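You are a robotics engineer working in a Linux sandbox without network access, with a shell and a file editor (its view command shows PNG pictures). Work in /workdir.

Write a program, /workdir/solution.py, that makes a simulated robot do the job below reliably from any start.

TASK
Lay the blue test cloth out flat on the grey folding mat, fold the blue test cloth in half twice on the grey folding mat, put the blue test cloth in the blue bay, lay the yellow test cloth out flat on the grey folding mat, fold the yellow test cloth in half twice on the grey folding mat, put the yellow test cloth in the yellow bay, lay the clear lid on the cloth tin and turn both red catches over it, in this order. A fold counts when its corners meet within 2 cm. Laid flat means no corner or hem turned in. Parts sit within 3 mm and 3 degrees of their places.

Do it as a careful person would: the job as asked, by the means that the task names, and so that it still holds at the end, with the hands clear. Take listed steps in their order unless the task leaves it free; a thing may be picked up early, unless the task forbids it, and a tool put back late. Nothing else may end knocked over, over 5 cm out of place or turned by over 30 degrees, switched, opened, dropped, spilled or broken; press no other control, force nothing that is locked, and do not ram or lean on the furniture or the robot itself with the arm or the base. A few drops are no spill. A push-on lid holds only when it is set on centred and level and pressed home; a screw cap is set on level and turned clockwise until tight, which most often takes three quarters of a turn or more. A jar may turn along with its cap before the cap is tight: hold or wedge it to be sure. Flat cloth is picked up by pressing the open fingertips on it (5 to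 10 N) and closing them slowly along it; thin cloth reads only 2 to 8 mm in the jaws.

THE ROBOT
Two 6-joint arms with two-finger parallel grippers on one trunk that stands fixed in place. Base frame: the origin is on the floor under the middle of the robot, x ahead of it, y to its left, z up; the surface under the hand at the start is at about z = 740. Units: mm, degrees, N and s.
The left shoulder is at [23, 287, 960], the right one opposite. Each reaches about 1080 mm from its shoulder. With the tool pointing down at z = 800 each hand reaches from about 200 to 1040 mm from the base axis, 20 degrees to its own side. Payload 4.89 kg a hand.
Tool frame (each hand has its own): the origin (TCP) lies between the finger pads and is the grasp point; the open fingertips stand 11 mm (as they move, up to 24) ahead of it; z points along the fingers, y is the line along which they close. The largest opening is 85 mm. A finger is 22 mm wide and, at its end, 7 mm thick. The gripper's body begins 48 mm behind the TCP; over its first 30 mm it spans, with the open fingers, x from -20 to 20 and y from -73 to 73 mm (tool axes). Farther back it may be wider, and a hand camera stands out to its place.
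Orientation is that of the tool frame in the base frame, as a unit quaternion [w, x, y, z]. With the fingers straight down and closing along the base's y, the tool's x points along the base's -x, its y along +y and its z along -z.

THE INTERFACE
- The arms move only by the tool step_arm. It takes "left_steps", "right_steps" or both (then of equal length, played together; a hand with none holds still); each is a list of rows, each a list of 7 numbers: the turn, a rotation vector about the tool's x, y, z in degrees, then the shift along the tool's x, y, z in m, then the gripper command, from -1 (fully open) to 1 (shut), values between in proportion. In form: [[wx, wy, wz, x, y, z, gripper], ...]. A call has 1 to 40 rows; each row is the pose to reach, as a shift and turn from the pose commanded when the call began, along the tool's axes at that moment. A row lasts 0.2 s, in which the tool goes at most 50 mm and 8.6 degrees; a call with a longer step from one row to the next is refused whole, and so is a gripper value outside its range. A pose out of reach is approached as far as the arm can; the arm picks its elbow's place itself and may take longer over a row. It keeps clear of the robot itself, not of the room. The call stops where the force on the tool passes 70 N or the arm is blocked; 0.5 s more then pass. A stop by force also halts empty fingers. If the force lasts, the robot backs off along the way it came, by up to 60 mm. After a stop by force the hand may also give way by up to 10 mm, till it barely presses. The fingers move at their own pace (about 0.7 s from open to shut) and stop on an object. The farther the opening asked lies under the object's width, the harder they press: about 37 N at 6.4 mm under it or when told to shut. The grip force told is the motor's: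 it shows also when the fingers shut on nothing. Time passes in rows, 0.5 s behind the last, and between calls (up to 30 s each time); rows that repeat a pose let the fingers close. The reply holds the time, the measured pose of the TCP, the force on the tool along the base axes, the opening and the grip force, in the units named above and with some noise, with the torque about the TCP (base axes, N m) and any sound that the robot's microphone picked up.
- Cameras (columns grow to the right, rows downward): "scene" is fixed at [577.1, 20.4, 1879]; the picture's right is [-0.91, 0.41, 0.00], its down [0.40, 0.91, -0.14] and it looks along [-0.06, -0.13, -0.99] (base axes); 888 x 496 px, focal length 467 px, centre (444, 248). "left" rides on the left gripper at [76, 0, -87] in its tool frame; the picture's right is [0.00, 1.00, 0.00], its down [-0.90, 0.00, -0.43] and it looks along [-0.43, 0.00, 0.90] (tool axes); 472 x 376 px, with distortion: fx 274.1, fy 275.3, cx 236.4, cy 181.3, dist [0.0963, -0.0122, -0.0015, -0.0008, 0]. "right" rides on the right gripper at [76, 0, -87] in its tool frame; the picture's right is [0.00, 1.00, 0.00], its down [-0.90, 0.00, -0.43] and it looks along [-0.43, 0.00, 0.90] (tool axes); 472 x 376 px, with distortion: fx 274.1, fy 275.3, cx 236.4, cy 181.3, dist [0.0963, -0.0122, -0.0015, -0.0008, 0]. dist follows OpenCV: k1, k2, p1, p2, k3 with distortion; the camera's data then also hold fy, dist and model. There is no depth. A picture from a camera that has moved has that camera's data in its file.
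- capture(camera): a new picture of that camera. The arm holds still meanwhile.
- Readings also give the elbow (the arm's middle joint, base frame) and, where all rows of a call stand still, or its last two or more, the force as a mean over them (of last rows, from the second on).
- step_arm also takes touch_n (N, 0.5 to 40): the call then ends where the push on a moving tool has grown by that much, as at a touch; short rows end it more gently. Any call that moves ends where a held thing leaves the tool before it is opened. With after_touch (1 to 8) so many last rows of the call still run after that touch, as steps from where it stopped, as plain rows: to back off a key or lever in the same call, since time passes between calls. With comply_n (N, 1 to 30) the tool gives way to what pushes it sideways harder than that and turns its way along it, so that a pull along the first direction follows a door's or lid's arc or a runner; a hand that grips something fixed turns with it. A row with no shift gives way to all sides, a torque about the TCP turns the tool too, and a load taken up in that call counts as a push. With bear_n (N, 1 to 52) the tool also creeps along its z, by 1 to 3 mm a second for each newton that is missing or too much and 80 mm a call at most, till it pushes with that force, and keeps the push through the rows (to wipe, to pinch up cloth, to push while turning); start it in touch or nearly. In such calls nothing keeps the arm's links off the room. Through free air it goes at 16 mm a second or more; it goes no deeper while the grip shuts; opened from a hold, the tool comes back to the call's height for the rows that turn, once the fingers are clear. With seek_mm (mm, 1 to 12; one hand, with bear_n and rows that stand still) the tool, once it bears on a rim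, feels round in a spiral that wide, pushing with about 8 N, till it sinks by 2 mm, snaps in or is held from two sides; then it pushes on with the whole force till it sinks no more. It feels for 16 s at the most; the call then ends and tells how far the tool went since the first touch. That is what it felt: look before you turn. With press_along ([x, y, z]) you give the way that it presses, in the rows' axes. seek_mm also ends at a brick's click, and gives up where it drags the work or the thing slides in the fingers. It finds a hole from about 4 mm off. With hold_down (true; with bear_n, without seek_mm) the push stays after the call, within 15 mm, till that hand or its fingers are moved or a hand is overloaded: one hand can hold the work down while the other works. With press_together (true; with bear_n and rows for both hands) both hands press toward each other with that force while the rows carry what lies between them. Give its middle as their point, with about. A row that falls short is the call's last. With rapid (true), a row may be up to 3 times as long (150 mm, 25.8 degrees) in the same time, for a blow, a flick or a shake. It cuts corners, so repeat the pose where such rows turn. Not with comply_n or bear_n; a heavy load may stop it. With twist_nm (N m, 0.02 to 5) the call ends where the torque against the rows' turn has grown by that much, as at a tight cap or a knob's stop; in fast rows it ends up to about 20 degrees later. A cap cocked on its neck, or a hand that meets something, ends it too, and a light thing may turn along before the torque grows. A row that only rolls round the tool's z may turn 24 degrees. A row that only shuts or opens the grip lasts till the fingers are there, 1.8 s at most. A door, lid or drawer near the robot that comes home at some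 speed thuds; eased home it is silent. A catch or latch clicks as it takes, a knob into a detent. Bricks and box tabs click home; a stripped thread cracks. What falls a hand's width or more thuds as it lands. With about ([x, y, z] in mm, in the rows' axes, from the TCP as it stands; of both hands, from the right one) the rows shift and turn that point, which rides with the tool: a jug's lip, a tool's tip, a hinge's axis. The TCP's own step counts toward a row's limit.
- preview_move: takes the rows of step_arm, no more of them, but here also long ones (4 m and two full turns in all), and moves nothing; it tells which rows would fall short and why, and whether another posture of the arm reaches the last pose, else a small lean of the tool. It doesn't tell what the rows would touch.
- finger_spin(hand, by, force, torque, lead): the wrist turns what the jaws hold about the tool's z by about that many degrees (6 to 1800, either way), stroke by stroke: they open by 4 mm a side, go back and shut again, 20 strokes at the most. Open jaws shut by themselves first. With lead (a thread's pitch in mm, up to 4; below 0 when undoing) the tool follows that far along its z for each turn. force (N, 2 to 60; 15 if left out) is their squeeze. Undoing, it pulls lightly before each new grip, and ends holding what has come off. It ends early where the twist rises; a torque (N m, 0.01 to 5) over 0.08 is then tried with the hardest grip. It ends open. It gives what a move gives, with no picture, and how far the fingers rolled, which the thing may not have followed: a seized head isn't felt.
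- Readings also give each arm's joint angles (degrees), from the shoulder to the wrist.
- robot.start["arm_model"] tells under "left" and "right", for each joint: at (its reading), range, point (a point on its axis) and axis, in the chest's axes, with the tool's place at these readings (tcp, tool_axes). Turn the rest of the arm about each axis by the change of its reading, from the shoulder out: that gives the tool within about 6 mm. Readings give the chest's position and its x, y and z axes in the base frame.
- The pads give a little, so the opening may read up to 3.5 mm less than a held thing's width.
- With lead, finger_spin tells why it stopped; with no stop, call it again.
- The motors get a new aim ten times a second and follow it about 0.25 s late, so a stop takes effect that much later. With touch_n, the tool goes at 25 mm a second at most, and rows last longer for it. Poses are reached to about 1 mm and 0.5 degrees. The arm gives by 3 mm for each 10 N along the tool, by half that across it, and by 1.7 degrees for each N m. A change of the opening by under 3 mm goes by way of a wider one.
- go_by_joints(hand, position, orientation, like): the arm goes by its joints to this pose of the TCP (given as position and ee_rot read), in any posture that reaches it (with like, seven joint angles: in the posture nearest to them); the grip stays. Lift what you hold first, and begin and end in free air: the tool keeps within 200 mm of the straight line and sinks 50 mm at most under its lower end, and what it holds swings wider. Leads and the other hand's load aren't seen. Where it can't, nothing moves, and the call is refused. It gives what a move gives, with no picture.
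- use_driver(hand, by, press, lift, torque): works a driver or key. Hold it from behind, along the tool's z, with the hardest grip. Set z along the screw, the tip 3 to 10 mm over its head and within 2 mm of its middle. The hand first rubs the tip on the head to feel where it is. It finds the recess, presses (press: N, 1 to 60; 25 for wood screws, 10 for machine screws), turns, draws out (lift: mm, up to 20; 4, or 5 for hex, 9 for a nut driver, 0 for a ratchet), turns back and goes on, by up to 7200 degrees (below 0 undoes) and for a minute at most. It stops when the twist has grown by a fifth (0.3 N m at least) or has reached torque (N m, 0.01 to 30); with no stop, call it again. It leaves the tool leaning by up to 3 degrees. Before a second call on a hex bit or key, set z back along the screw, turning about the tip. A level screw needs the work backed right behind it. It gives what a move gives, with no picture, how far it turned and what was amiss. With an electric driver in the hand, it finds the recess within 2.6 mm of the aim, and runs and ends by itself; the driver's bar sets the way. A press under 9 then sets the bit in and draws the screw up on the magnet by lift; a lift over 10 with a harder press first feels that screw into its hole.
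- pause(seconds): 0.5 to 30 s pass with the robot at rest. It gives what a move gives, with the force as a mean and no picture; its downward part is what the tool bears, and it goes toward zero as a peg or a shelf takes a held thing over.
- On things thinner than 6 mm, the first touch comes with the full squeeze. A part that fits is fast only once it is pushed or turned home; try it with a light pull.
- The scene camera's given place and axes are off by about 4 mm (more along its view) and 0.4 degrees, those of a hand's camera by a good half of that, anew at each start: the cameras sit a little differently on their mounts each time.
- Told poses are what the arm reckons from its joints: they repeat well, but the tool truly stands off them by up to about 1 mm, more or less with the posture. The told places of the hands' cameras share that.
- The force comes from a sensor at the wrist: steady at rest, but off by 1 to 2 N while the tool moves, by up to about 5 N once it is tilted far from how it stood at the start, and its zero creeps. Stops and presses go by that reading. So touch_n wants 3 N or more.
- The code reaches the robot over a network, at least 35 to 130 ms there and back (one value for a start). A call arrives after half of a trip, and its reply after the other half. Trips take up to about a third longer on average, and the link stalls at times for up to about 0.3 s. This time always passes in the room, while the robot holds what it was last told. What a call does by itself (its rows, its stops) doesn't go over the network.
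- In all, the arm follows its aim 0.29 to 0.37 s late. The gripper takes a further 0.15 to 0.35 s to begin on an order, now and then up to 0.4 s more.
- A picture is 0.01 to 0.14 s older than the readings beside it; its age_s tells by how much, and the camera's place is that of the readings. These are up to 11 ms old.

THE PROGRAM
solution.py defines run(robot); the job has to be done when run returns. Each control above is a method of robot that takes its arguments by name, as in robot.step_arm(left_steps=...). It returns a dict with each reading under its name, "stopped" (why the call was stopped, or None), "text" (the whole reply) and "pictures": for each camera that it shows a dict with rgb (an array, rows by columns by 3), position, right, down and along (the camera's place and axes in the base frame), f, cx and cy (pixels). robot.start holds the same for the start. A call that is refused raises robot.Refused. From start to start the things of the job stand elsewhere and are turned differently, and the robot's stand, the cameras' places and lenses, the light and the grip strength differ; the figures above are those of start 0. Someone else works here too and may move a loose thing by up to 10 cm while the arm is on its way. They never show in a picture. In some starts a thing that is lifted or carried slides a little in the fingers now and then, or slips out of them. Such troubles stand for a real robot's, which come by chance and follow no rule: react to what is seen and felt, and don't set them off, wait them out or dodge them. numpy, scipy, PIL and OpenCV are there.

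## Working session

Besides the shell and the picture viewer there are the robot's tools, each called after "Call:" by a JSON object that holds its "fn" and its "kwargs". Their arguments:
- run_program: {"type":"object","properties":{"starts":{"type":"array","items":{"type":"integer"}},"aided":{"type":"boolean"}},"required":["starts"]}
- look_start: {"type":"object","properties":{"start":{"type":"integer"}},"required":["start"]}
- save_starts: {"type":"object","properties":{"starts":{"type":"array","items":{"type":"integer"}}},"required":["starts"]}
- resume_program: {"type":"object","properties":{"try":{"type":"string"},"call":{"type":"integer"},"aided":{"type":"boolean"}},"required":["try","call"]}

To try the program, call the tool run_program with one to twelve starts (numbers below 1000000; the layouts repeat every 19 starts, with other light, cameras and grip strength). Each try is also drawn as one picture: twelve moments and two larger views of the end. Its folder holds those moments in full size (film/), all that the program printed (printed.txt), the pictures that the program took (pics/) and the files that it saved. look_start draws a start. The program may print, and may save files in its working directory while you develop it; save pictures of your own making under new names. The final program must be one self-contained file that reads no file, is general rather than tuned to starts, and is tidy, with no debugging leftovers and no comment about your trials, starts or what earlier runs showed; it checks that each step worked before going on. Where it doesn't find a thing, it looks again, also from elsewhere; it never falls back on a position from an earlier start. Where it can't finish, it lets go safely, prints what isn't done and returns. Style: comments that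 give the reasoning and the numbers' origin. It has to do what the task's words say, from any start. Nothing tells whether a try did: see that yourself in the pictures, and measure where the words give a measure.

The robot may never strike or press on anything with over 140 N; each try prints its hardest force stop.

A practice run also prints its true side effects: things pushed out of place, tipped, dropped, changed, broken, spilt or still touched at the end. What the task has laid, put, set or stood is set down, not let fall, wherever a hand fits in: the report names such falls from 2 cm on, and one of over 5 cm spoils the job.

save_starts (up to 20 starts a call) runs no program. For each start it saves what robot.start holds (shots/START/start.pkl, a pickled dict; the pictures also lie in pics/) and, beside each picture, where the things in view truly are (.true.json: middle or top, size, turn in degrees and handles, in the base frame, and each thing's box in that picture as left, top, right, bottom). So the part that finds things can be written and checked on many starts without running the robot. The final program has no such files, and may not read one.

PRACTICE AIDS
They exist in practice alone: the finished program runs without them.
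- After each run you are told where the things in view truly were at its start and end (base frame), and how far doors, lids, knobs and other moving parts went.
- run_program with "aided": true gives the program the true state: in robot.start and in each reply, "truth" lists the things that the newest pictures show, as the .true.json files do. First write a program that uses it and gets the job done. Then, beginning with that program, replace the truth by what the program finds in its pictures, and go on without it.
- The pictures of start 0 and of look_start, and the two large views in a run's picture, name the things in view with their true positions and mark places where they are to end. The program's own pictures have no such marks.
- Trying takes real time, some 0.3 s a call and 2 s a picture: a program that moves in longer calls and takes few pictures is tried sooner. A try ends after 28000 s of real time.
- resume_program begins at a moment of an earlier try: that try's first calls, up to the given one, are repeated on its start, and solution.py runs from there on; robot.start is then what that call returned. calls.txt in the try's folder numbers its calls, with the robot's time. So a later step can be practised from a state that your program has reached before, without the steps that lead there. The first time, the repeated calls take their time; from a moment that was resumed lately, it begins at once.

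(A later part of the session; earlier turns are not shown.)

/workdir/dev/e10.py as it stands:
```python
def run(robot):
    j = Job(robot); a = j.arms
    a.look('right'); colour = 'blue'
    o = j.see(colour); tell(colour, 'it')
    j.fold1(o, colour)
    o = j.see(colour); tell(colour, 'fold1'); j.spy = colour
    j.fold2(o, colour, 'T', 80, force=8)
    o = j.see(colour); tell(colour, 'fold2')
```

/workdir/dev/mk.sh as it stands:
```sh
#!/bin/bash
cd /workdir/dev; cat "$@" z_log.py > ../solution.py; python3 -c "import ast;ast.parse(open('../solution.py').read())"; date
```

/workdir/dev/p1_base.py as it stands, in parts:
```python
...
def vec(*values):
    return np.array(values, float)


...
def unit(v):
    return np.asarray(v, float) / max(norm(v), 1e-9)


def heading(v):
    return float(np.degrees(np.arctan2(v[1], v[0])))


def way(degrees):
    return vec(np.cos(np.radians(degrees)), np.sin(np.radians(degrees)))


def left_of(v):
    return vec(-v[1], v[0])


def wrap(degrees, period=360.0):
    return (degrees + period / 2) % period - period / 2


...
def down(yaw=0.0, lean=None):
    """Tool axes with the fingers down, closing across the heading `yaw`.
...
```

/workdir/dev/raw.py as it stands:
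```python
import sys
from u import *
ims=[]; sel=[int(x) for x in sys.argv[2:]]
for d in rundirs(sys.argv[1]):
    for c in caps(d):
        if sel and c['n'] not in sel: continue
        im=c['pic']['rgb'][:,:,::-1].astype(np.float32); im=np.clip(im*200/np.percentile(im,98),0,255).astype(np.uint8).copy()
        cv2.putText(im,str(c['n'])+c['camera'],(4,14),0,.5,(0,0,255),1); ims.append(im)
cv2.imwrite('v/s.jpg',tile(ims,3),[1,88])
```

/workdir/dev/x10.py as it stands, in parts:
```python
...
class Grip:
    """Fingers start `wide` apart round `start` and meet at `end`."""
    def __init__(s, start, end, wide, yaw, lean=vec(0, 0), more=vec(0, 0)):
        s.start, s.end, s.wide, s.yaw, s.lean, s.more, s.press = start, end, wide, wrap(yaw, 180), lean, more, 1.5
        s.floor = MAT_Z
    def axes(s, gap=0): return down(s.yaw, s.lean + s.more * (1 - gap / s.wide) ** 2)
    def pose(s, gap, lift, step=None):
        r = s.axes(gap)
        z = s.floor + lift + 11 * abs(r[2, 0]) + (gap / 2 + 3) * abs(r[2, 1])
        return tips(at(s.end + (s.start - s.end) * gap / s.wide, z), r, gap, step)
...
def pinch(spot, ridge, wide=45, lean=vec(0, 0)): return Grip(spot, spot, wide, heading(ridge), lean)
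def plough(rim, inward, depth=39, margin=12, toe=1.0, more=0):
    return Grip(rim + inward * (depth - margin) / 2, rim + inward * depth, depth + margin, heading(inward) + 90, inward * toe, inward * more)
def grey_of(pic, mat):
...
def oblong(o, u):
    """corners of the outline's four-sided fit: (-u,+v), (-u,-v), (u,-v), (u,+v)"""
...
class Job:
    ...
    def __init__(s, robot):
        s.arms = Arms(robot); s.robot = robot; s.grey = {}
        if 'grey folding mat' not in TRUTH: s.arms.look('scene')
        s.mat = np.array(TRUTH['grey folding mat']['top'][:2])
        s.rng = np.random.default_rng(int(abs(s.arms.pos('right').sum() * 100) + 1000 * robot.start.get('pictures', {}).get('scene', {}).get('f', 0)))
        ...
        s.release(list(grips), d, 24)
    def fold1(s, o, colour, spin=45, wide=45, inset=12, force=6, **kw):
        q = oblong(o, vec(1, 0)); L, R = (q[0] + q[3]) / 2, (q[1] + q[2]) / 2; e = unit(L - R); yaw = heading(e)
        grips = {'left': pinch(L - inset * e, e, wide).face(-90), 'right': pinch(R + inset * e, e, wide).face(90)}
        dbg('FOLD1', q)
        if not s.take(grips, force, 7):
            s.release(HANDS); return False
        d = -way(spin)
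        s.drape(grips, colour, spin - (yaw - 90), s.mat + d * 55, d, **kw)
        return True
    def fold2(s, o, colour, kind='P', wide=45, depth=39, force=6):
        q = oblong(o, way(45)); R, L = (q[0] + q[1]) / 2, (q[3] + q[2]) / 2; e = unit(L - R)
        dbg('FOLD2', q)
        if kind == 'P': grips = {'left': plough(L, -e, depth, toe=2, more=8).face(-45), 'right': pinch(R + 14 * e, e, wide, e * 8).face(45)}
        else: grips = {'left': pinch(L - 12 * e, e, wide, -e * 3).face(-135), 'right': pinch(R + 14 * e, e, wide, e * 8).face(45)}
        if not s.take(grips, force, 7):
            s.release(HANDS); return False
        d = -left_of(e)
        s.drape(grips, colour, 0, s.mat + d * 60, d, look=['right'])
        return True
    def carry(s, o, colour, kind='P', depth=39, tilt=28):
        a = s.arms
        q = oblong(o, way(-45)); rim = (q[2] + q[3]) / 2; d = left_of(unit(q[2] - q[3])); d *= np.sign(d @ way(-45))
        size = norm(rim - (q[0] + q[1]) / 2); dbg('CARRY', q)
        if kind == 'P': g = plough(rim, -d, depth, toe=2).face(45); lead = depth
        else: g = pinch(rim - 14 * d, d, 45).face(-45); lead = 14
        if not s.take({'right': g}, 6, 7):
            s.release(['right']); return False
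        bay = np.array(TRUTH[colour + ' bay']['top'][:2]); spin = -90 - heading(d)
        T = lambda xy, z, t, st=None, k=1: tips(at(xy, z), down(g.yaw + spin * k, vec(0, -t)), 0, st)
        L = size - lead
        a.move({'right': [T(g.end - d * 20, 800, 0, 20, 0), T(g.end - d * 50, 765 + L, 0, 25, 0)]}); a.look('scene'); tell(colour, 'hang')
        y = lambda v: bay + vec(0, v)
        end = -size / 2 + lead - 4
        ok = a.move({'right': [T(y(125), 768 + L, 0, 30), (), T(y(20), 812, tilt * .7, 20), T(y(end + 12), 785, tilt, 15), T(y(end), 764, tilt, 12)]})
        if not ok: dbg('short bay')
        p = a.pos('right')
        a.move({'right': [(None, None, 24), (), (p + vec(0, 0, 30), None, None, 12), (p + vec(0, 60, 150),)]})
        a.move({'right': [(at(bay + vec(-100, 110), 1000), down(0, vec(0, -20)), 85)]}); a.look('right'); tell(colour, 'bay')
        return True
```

View /workdir/dev/v/s.jpg

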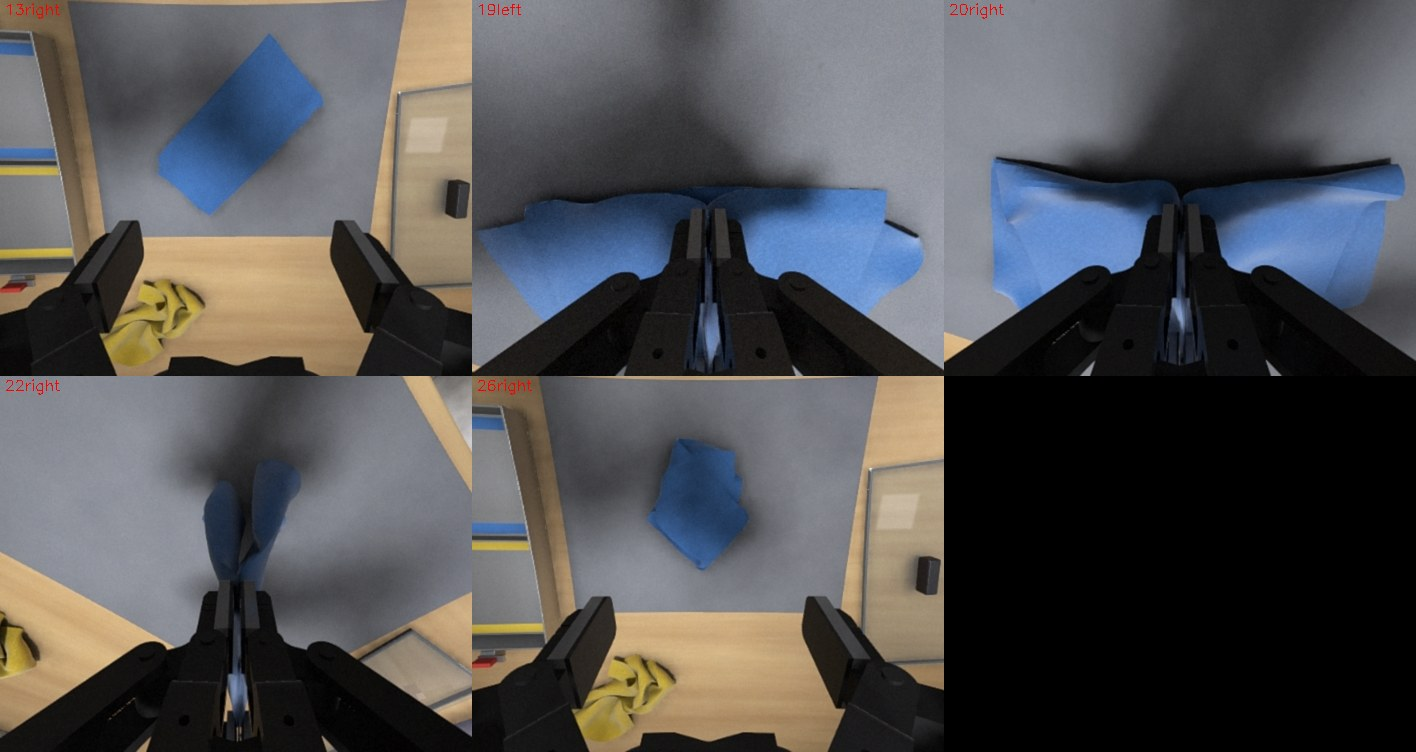

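```bash
cd /workdir/dev; python3 - <<'EOF'
s=open('x10.py').read()
s=s.replace('''    def __init__(s, start, end, wide, yaw, lean=vec(0, 0), more=vec(0, 0)):
        s.start, s.end, s.wide, s.yaw, s.lean, s.more, s.press = start, end, wide, wrap(yaw, 180), lean, more, 1.5''','''    def __init__(s, start, end, wide, yaw, lean=vec(0, 0), step=0.0):
        s.start, s.end, s.wide, s.yaw, s.lean, s.step, s.press = start, end, wide, wrap(yaw, 180), lean, step, 1.5''')
s=s.replace("return down(s.yaw, s.lean + s.more * (1 - gap / s.wide) ** 2)","return down(s.yaw, s.lean + unit(s.end - s.start) * np.degrees(s.step / (max(gap, 16) + 7)))")
s=s.replace("toe=1.0, more=0):","step=1.5):").replace("heading(inward) + 90, inward * toe, inward * more)","heading(inward) + 90, step=step)")
s=s.replace("(gap / 2 + 3) * abs(r[2, 1])","(gap / 2 + 5) * abs(r[2, 1])")
s=s.replace("plough(L, -e, depth, toe=2, more=8)","plough(L, -e, depth, step=step)").replace("depth=39, force=6):\n        q = oblong(o, way(45))","depth=39, force=6, step=4.5):\n        q = oblong(o, way(45))")
s=s.replace("plough(rim, -d, depth, toe=2)","plough(rim, -d, depth, step=7)")
s=s.replace("inset=12, force=6, **kw):","inset=12, force=6, shift=6, **kw):").replace("e = unit(L - R); yaw = heading(e)\n        grips = {'left': pinch(L - inset","e = unit(L - R); yaw = heading(e); L = L - shift * left_of(e); R = R - shift * left_of(e)\n        grips = {'left': pinch(L - inset")
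open('x10.py','w').write(s)
EOF
sed -i "s/j.fold2(o, colour, 'T', 80, force=8)/j.fold2(o, colour, 'P', 45, depth=42, force=7)/" e10.py; ./mk.sh p1_base.py p2_see.py x10.py e10.py
```

```text
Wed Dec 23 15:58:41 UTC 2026
```

Call:
{"fn": "resume_program", "kwargs": {"try": "009_start34", "call": 46, "aided": true}}

```text
start 34: the program ran to its end; ended at 165 s after 26 calls; force stops 0; side effects: none; picture: runs/019_start34/film.png
truly, at the start (base frame, mm): blue test cloth middle [859.0, 57.0, 754.0], its own corners [[763.0, 61.0, 741.0], [733.0, 14.0, 741.0], [908.0, -65.0, 764.0], [946.0, 132.0, 745.0]], 40% lying open; grey folding mat top [545.0, -82.0, 742.0], turned -90.0 degrees; blue bay top [500.0, -442.0, 744.0], turned -90.0 degrees; yellow test cloth middle [898.0, -245.0, 754.0], its own corners [[877.0, -188.0, 740.0], [816.0, -260.0, 754.0], [954.0, -347.0, 741.0], [977.0, -232.0, 741.0]], 28% lying open; yellow bay top [680.0, -442.0, 744.0], turned -90.0 degrees; clear tin lid middle [650.0, 274.0, 757.0], turned -84.0 degrees; front turn catch middle [398.0, -438.0, 800.0], turned to -0.0 degrees (shut 0.0, open 90.0); cloth tin middle [590.0, -442.0, 765.0], turned -90.0 degrees; back turn catch middle [782.0, -438.0, 800.0], turned to 0.0 degrees (shut 0.0, open 90.0)
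truly, at the end (base frame, mm): blue test cloth middle [565.0, -87.0, 755.0], its own corners [[551.0, 8.0, 744.0], [611.0, -32.0, 753.0], [615.0, -23.0, 743.0], [553.0, -2.0, 759.0]], 26% lying open; grey folding mat top [545.0, -82.0, 742.0], turned -90.0 degrees; blue bay top [500.0, -442.0, 744.0], turned -90.0 degrees; yellow test cloth middle [898.0, -245.0, 754.0], its own corners [[877.0, -188.0, 740.0], [816.0, -260.0, 754.0], [954.0, -347.0, 741.0], [977.0, -232.0, 741.0]], 28% lying open; yellow bay top [680.0, -442.0, 744.0], turned -90.0 degrees; clear tin lid middle [650.0, 274.0, 757.0], turned -84.0 degrees
truly, parts that move: front turn catch turns from 0 (shut) to 90 (open) degrees: -0 at the start, -0 to -0 on the way, -0 at the end; back turn catch turns from 0 (shut) to 90 (open) degrees: 0 at the start, 0 to 0 on the way, 0 at the end
```

```bash
cd /workdir; grep -m1 "TRUE hang" runs/019*/log.txt; sed -n '/TRUE fold1/,$p' runs/019*/log.txt | grep -v capture | cut -c1-230; cd dev; rm -f v/s.jpg; python3 raw.py 019 13 18 19 20 21 22 23 24 25 26 27 28 29
```

```text
TRUE hang blue [[532.0, 70.0, 777.0], [514.0, -185.0, 790.0], [527.0, -201.0, 783.0], [561.0, 60.0, 776.0]] 0.12 907.0
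TRUE fold1 blue [[491.0, 58.0, 743.0], [660.0, -132.0, 742.0], [684.0, -135.0, 743.0], [497.0, 54.0, 754.0]] 0.52 761.0
FOLD2 [[399.2, -34.7], [596.6, -229.6], [690.5, -131.8], [495.3, 62.4]]
[14 86s t=147.5] step_arm 12  l:[581.7, -45.5, 789.7] F[-0.1, 0.8, 1.1] T[-0.12, -0.03] g54.5/0.0 r:[506.0, -124.1, 790.5] F[0.6, 0.2, 0.1] T[-0.02, 0.11] g45.3/0.1
[15 93s t=149.3] step_arm 5  l:[583.4, -43.9, 764.9] F[-1.1, 0.4, 3.6] T[0.03, -0.06] g54.5/0.5 r:[505.2, -124.2, 765.7] F[0.0, -0.2, 1.7] T[0.0, 0.06] g45.5/0.0
[16 110s t=151.8] step_arm 9  l:[569.2, -59.2, 768.3] F[2.5, 4.9, 7.6] T[-0.08, -0.12] g5.5/14.8 r:[505.0, -123.8, 768.4] F[0.3, 0.8, 4.3] T[0.04, 0.07] g6.9/1.8
TRUE shut blue [[486.0, 47.0, 743.0], [660.0, -134.0, 743.0], [670.0, -144.0, 754.0], [493.0, 40.0, 753.0]] 0.44 760.0
[18 119s t=153.0] step_arm 2  l:[567.0, -61.1, 787.2] F[0.0, 0.7, 0.3] T[-0.11, -0.02] g5.5/14.6 r:[504.7, -123.8, 788.3] F[0.8, -0.1, -0.2] T[0.03, 0.11] g2.3/18.1
TRUE up blue [[485.0, 43.0, 743.0], [660.0, -134.0, 743.0], [667.0, -142.0, 752.0], [492.0, 36.0, 751.0]] 0.44 779.0
GRIP 5.5 2.3 press 3.0 3.3
[21 137s t=155.4] step_arm 6  l:[566.9, -60.9, 918.0] F[0.1, 0.5, 0.9] T[-0.04, -0.02] g5.5/14.9 r:[505.1, -125.1, 918.6] F[1.4, -1.0, -0.8] T[0.03, 0.05] g2.3/18.3
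TRUE hang blue [[571.0, -11.0, 805.0], [619.0, -69.0, 824.0], [631.0, -81.0, 818.0], [556.0, 6.0, 818.0]] 0.17 910.0
GAPS 5.5 2.3
[23 168s t=159.5] step_arm 16  l:[625.8, -98.9, 778.6] F[-0.5, 0.9, 0.8] T[-0.12, -0.02] g5.5/14.6 r:[564.8, -161.8, 777.7] F[-1.0, 0.5, 2.1] T[-0.04, -0.16] g2.3/19.3
[24 176s t=162.2] step_arm 6  l:[648.2, -120.0, 848.0] F[-0.1, 0.6, 0.6] T[-0.12, -0.06] g23.7/0.1 r:[585.6, -182.6, 847.2] F[-0.3, 0.7, 0.4] T[-0.1, -0.07] g24.4/0.1
[25 179s t=165.2] step_arm 11  l:[424.7, 258.8, 1019.1] F[-0.2, 0.2, 0.6] T[-0.03, -0.04] g23.7/0.0 r:[557.8, -82.3, 1102.8] F[-0.6, -0.3, -0.9] T[0.04, -0.08] g85.1/0.1
TRUE fold2 blue [[551.0, 8.0, 744.0], [611.0, -32.0, 753.0], [615.0, -23.0, 743.0], [553.0, -2.0, 759.0]] 0.26 782.0
```

View /workdir/dev/v/s.jpg

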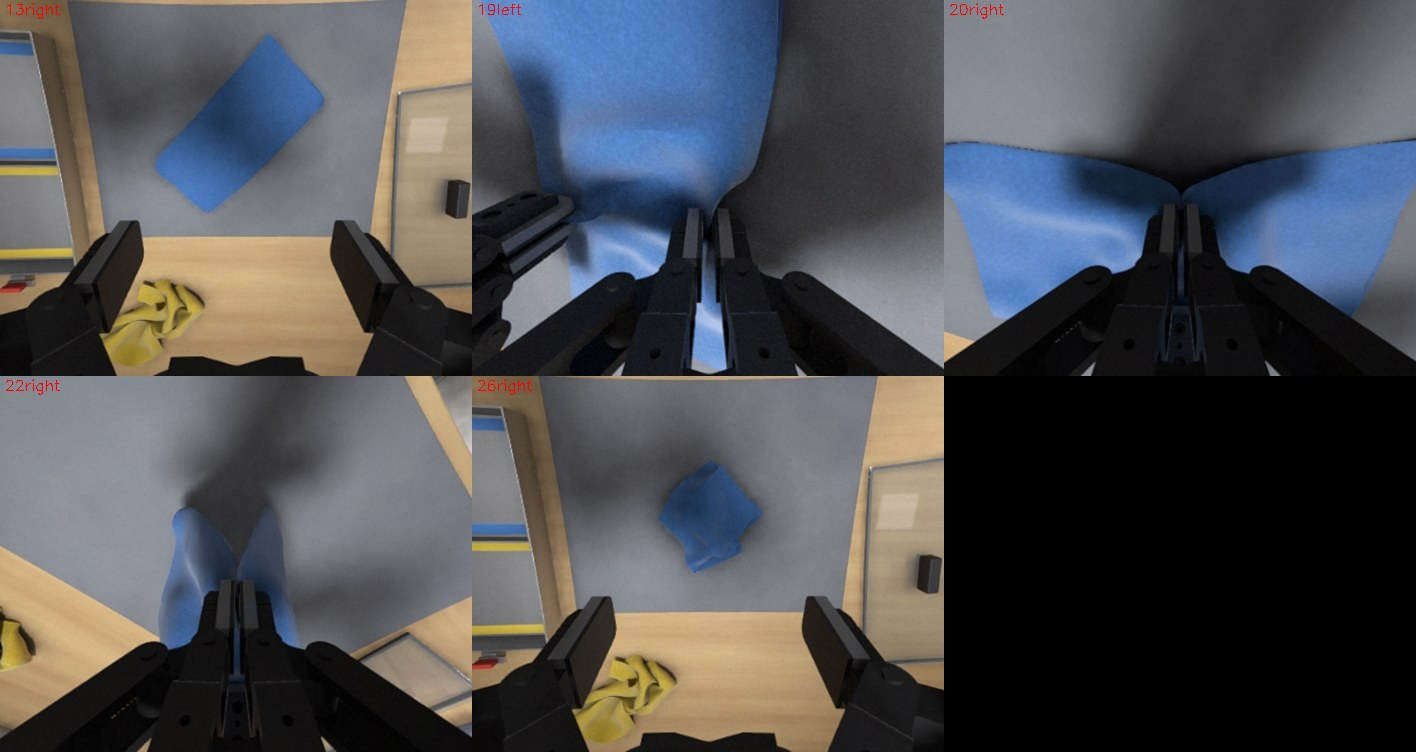

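```bash
cd /workdir/dev; ls; cat p1_base.py
```

```text
after.py
allcaps.py
allv.py
base0.py
col.py
e1.py
e10.py
e2.py
e3.py
e4.py
e5.py
e6.py
e7.py
e8.py
e9.py
g.py
g2.py
g3.py
heaps.py
mk.sh
p1_base.py
p2_see.py
peek.py
raw.py
seq.py
seq2.py
show.py
t1.py
t2.py
t3.py
u.py
v
x10.py
x6.py
x8.py
x9.py
x_common.py
z_log.py
import cv2
import numpy as np
from scipy import ndimage, optimize
from scipy.spatial.transform import Rotation

HANDS = ("left", "right")
SIDE = {"left": 1.0, "right": -1.0}          # sign of y on the hand's own side
OTHER = {"left": "right", "right": "left"}
TABLE_Z = 740.0
MAT_Z = 742.0
UP = np.array([0.0, 0.0, 1.0])


class Trouble(Exception):
    """A step did not work."""


def vec(*values):
    return np.array(values, float)


def at(xy, z):
    return vec(xy[0], xy[1], z)


def norm(v):
    return float(np.linalg.norm(v))


def unit(v):
    return np.asarray(v, float) / max(norm(v), 1e-9)


def heading(v):
    return float(np.degrees(np.arctan2(v[1], v[0])))


def way(degrees):
    return vec(np.cos(np.radians(degrees)), np.sin(np.radians(degrees)))


def left_of(v):
    return vec(-v[1], v[0])


def wrap(degrees, period=360.0):
    return (degrees + period / 2) % period - period / 2


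def turn(axis, degrees):
    return Rotation.from_rotvec(unit(axis) * degrees, degrees=True).as_matrix()


def down(yaw=0.0, lean=None):
    """Tool axes with the fingers down, closing across the heading `yaw`.

    `lean` is a level vector: the fingertips swing that way by its length in degrees.
    """
    axes = turn(UP, yaw) @ np.diag([-1.0, 1.0, -1.0])
    if lean is not None and norm(lean) > 0:
        axes = turn(vec(lean[1], -lean[0], 0), norm(lean)) @ axes
    return axes


def tip_length(gap):
    """How far the fingertips stand ahead of the TCP: 24 mm shut and 11 mm open, on a 57 mm link."""
    return 24.8 - 57.15 * (1 - np.sqrt(1 - (gap / 114.3 - 0.1) ** 2))


class Picture:
    """A camera's picture with its geometry."""

    def __init__(self, data):
        self.rgb = np.ascontiguousarray(data["rgb"])
        self.position = np.array(data["position"], float)
        self.axes = np.array([data["right"], data["down"], data["along"]], float)
        self.matrix = np.array([[data["f"], 0, data["cx"]], [0, data.get("fy", data["f"]), data["cy"]], [0, 0, 1]])
        self.dist = np.array(data.get("dist", [0] * 5), float)

    def project(self, points):
        local = (np.asarray(points, float) - self.position) @ self.axes.T
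        depth = np.maximum(local[..., 2], 1e-3)
        x, y = np.clip(local[..., 0] / depth, -2, 2), np.clip(local[..., 1] / depth, -2, 2)
        k1, k2, p1, p2, k3 = self.dist
        r2 = x * x + y * y
        gain = 1 + r2 * (k1 + r2 * (k2 + r2 * k3))
        u = x * gain + 2 * p1 * x * y + p2 * (r2 + 2 * x * x)
        v = y * gain + 2 * p2 * x * y + p1 * (r2 + 2 * y * y)
        return np.stack([u, v], -1) * np.diag(self.matrix)[:2] + self.matrix[:2, 2]

    def on_plane(self, pixels, z):
        """The level places of the points at height z that these pixels show."""
        pixels = np.asarray(pixels, float)
        flat = cv2.undistortPoints(pixels.reshape(-1, 1, 2), self.matrix, self.dist).reshape(-1, 2)
        rays = np.c_[flat, np.ones(len(flat))] @ self.axes
        places = self.position[:2] + rays[:, :2] * ((z - self.position[2]) / rays[:, 2:])
        return places.reshape(pixels.shape)


class Arms:
    """Absolute moves of one or both hands, on top of step_arm's relative rows."""

    def __init__(self, robot):
        self.robot = robot
        self.state = dict(robot.start)
        self.order = {h: 0.0 if self.gap(h) < 10 else min(85.0, round(self.gap(h))) for h in HANDS}
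        self.aim = {h: None for h in HANDS}

    def note(self, reply):
        self.state.update(reply)
        return reply

    def pos(self, hand):
        return np.array(self.state[hand + "_position"], float)

    def rot(self, hand):
        w, x, y, z = self.state[hand + "_ee_rot"]
        return Rotation.from_quat([x, y, z, w]).as_matrix()

    def gap(self, hand):
        return self.state[hand + "_finger_gap"]

    def force(self, hand):
        return np.array(self.state[hand + "_ft_force"], float)

    def look(self, camera):
        return Picture(self.note(self.robot.capture(camera=camera))["pictures"][camera])

    def origin(self, hand, pressed):
        """The pose that rows count from. A hand that presses stands off its aim, so the aim is used then."""
        return self.aim[hand] if pressed and self.aim[hand] else (self.pos(hand), self.rot(hand))

    def play(self, poses, pressed=False, **options):
        """Run absolute poses (place, axes, gap), one a row; False if the call ended early."""
        for first in range(0, len(next(iter(poses.values()))), 40):
            rows = {}
            for hand, chunk in poses.items():
                place, axes = self.origin(hand, pressed)
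                rows[hand + "_steps"] = [
                    [*Rotation.from_matrix(axes.T @ r).as_rotvec(degrees=True), *(axes.T @ (p - place) / 1000), 1 - g / 42.5]
                    for p, r, g in chunk[first:first + 40]]
            reply = self.note(self.robot.step_arm(**rows, **options))
            ends = {hand: chunk[first:first + 40][-1] for hand, chunk in poses.items()}
            done = not reply["stopped"] and all(norm(self.pos(h) - end[0]) < 10 for h, end in ends.items())
            for hand, end in ends.items():
                self.order[hand], self.aim[hand] = end[2], end[:2] if done else None
            if not done:
                return False
        return True

    def move(self, paths, step=45.0, pressed=False, **options):
        """Take the hands together through way points (place, axes, gap, mm a row); None keeps a value."""
        now = {h: (*self.origin(h, pressed), self.order[h]) for h in paths}
        poses = {h: [] for h in paths}
        for index in range(max(len(path) for path in paths.values())):
            legs, count = {}, 1
            for hand, path in paths.items():
                point = (tuple(path[index]) if index < len(path) else ()) + (None,) * 4
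                goal = tuple(old if new is None else new for old, new in zip(now[hand], point))
                spin = Rotation.from_matrix(now[hand][1].T @ goal[1]).as_rotvec(degrees=True)
                # A row may hold 50 mm and 8.6 degrees.
                count = max(count, int(np.ceil(norm(goal[0] - now[hand][0]) / (point[3] or step))), int(np.ceil(norm(spin) / 8)))
                legs[hand] = goal, spin
            for hand, (goal, spin) in legs.items():
                place, axes, _ = now[hand]
                for share in np.arange(1, count + 1) / count:
                    poses[hand].append((place + share * (goal[0] - place),
                                        axes @ Rotation.from_rotvec(share * spin, degrees=True).as_matrix(), goal[2]))
                now[hand] = goal
        return self.play(poses, pressed, **options)

    def go(self, hand, place=None, axes=None, gap=None, **options):
        return self.move({hand: [(place, axes, gap)]}, **options)

    def strain(self, hand, path):
        """Degrees by which a path comes too near the stretched elbow or the wrist's end stop; 0 if it is easy."""
        model = self.robot.start["arm_model"][hand]
        points, axes, known = (np.array(model[key], float) for key in ("point", "axis", "at"))
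        joints = np.array(self.state[hand + "_joint angles"], float)
        worst = 0.0
        for place, goal, *_ in path:
            # Newton steps from the last posture follow the same branch as the moving arm.
            for _ in range(25):
                rot, shift, columns = np.eye(3), np.array(self.state["chest position"], float), []
                for point, axis, step in zip(points, axes, Rotation.from_rotvec(axes * (joints - known)[:, None], degrees=True).as_matrix()):
                    columns.append((rot @ point + shift, rot @ axis))
                    rot, shift = rot @ step, shift + rot @ (point - step @ point)
                tcp = rot @ model["tcp"] + shift
                error = np.r_[(place - tcp) / 300, Rotation.from_matrix(goal @ (rot @ np.transpose(model["tool_axes"])).T).as_rotvec()]
                if norm(error) < 0.005:
                    break
                through, about = np.array(columns).transpose(1, 0, 2)
                jacobian = np.c_[np.cross(about, tcp - through) / 300, about].T
                change = jacobian.T @ np.linalg.solve(jacobian @ jacobian.T + 0.002 * np.eye(6), error)
                joints += np.degrees(change) * min(1.0, 0.6 / norm(change))
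            worst = max(worst, 18 - joints[3], abs(joints[6]) - 167, 300 * norm(error) - 2)
        return worst
```

```bash
cd /workdir/dev; cat p2_see.py; cat z_log.py; cat mk.sh
```

```text
class Plan:
    """A picture redrawn as seen from above on the level plane z: columns run along x, rows along y."""

    def __init__(self, picture, centre, half, z=MAT_Z, mm=1.0, grey=(1.0, 1.0, 1.0)):
        self.origin, self.mm = np.asarray(centre[:2], float) - half, mm
        x, y = np.meshgrid(*[self.origin[i] + np.arange(0, 2 * half[i], mm) for i in (0, 1)])
        pixels = picture.project(np.stack([x, y, np.full_like(x, z)], -1)).astype(np.float32)
        height, width = picture.rgb.shape[:2]
        self.seen = np.all((pixels >= 1) & (pixels <= (width - 2, height - 2)), -1)
        rgb = cv2.GaussianBlur(picture.rgb.astype(np.float32), (0, 0), 0.6) * (np.mean(grey) / np.float32(grey))
        self.rgb = cv2.remap(rgb.astype(np.float32), pixels[..., 0], pixels[..., 1], cv2.INTER_LINEAR)
        self.xy = np.stack([x, y], -1)
        # Log ratios against green do not change with shade; the offset calms the noise in the dark.
        logs = np.log(self.rgb + 6)
        self.red, self.blue = logs[..., 0] - logs[..., 1], logs[..., 2] - logs[..., 1]

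    def places(self, pixels):
        return self.origin + np.asarray(pixels, float) * self.mm

    def sample(self, image, places):
        pixels = (np.asarray(places, float) - self.origin) / self.mm
        return ndimage.map_coordinates(image.astype(np.float32), [pixels[..., 1], pixels[..., 0]], order=1)

    def cloth_colour(self, colour):
        """About 1 on that cloth and 0 or less on mat and wood.

        Against grey, (red, blue) is (-0.3, 0.35) on the blue cloth, (0.16, -0.75) on the yellow one
        and (0.2, -0.33) on wood.
        """
        if colour == "blue":
            return (self.blue - self.red) / 0.7
        return (-self.blue - 1.5 * self.red) / 0.5


def blobs(mask, least):
    """The connected parts of a mask with at least that many pixels, largest first."""
    count, labels, stats, _ = cv2.connectedComponentsWithStats(mask.astype(np.uint8))
    order = sorted(range(1, count), key=lambda i: -stats[i, cv2.CC_STAT_AREA])
    return [labels == i for i in order if stats[i, cv2.CC_STAT_AREA] >= least]


def tidy(mask, close, open_):
    disc = lambda size: cv2.getStructuringElement(cv2.MORPH_ELLIPSE, (size, size))
    mask = cv2.morphologyEx(mask.astype(np.uint8), cv2.MORPH_OPEN, disc(open_))
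    return ndimage.binary_fill_holes(cv2.morphologyEx(mask, cv2.MORPH_CLOSE, disc(close)))


def cross(a, b):
    return a[..., 0] * b[..., 1] - a[..., 1] * b[..., 0]


class Corner:
    """A jutting point of an outline: its tip, the way into the cloth, its angle and its two straight edges."""

    def __init__(self, index, tip, inward, angle, edges):
        self.index, self.tip, self.inward, self.angle, self.edges = index, tip, inward, angle, edges


class Outline:
    """The rim of a cloth as seen from above, counterclockwise, a point every 2 mm."""

    def __init__(self, plan, mask):
        pixels = max(cv2.findContours(mask.astype(np.uint8), cv2.RETR_EXTERNAL, cv2.CHAIN_APPROX_NONE)[0], key=len)[:, 0]
        points = ndimage.gaussian_filter1d(plan.places(pixels), 2.0, axis=0, mode="wrap")
        if cross(points, np.roll(points, -1, 0)).sum() < 0:
            points = points[::-1]
        ring = np.vstack([points, points[:1]])
        along = np.r_[0, np.cumsum(np.linalg.norm(np.diff(ring, axis=0), axis=1))]
        self.points = np.stack([np.interp(np.arange(0, along[-1], 2.0), along, ring[:, i]) for i in (0, 1)], -1)
        self.area = mask.sum() * plan.mm ** 2
        self.centre = plan.xy[mask].mean(0)
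        self.whole = bool(plan.seen[ndimage.binary_dilation(mask, iterations=3)].all()
                          and not (mask[[0, -1]].any() or mask[:, [0, -1]].any()))
        self.corners = self.find_corners()

    def arc(self, first, last):
        return self.points[np.arange(first, last + np.sign(last - first), np.sign(last - first)) % len(self.points)]

    def angles(self, span):
        ahead, behind = (np.roll(self.points, -k, 0) - self.points for k in (span, -span))
        return np.degrees(np.arctan2(cross(ahead, behind), (ahead * behind).sum(1))) % 360

    def straight(self, index, sense):
        """How far the rim runs from a corner, one way, before it bends by more than 3 mm."""
        length = 0.0
        for count in range(8, len(self.points) // 2, 2):
            arc = self.arc(index + 3 * sense, index + count * sense)
            if np.abs(cross(arc - arc[0], unit(arc[-1] - arc[0]))).max() > 3 + 0.015 * count:
                break
            length = norm(arc[-1] - self.points[index])
        return length

    def find_corners(self):
        sharp = 0.6 * self.angles(8) + 0.4 * self.angles(16)
        corners = []
        for index in np.flatnonzero((sharp == ndimage.minimum_filter1d(sharp, 21, mode="wrap")) & (sharp < 150)):
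            ways = [unit(np.diff(self.arc(index + 3 * s, index + 15 * s)[[0, -1]], axis=0)[0]) for s in (1, -1)]
            angle = (heading(ways[1]) - heading(ways[0])) % 360
            corners.append(Corner(index, self.points[index], way(heading(ways[0]) + angle / 2), angle,
                                  [self.straight(index, s) for s in (1, -1)]))
        return corners


def find_cloth(plan, colour, allowed=True):
    """The outline of the largest patch of that colour, or None."""
    found = blobs(tidy((plan.cloth_colour(colour) > 0.45) & plan.seen & allowed, 9, 3), 5000 / plan.mm ** 2)
    return Outline(plan, found[0]) if found else None


# ---- development wrapper ----
import json as _json, time as _time, sys as _sys, traceback as _tb
TRUTH = {}
_LOG = None
def dbg(*a):
    _LOG.write(' '.join(str(np.round(x, 1).tolist()) if isinstance(x, (np.ndarray, float, np.floating)) else str(x) for x in a) + '\n'); _LOG.flush()
class _Spy:
    def __init__(s, robot):
        s._r = robot; s.start = robot.start; s.Refused = robot.Refused; s.n = 0; s.t0 = _time.time(); s.pics = []
        s._truth(robot.start)
    def _truth(s, rep):
        t = rep.get('truth') or []
        t = t['things'] if isinstance(t, dict) else t
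        for o in t: TRUTH[o['name']] = o
        return t
    def __getattr__(s, name):
        f = getattr(s._r, name)
        def call(**kw):
            rep = f(**kw); s.n += 1
            t = s._truth(rep)
            opt = {k: v for k, v in kw.items() if not k.endswith('_steps')}
            hs = [h for h in ('left', 'right') if h + '_steps' in kw]
            n = len(kw[hs[0] + '_steps']) if hs else ''
            line = f"[{s.n} {_time.time()-s.t0:.0f}s t={rep.get('time_s')}] {name} {n} {opt or ''}"
            for h in hs: line += f" {h[0]}:{rep[h+'_position']} F{rep[h+'_ft_force']} T{rep[h+'_ft_torque'][:2]} g{rep[h+'_finger_gap']}/{rep[h+'_gripper_force']}"
            if rep.get('stopped'): line += ' STOP ' + rep['stopped'][:70]
            for l in rep.get('text', '').split('\n'):
                if l and not l.startswith(('left_', 'right_', 'time_s', 'chest', 'stops so', 'stopped in', 'left joints', 'right joints', 'truth')) and name != 'capture': line += ' | ' + l[:200]
            dbg(line)
            if name == 'capture':
                import pickle
                p = dict(rep['pictures'][kw['camera']]); p['png'] = cv2.imencode('.png', p.pop('rgb'))[1]
                with open('caps.pkl', 'ab') as fh:
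                    pickle.dump(dict(n=s.n, camera=kw['camera'], pic=p, truth={o['name']: o for o in t}, state={k: v for k, v in rep.items() if k not in ('pictures', 'truth', 'text')}), fh)
            return rep
        return call
_run = run
def run(robot):
    global _LOG
    _LOG = open('log.txt', 'w')
    try:
        _run(_Spy(robot))
    except Exception:
        dbg(_tb.format_exc()); print('EXC', _tb.format_exc()[-200:])
#!/bin/bash
cd /workdir/dev; cat "$@" z_log.py > ../solution.py; python3 -c "import ast;ast.parse(open('../solution.py').read())"; date
```

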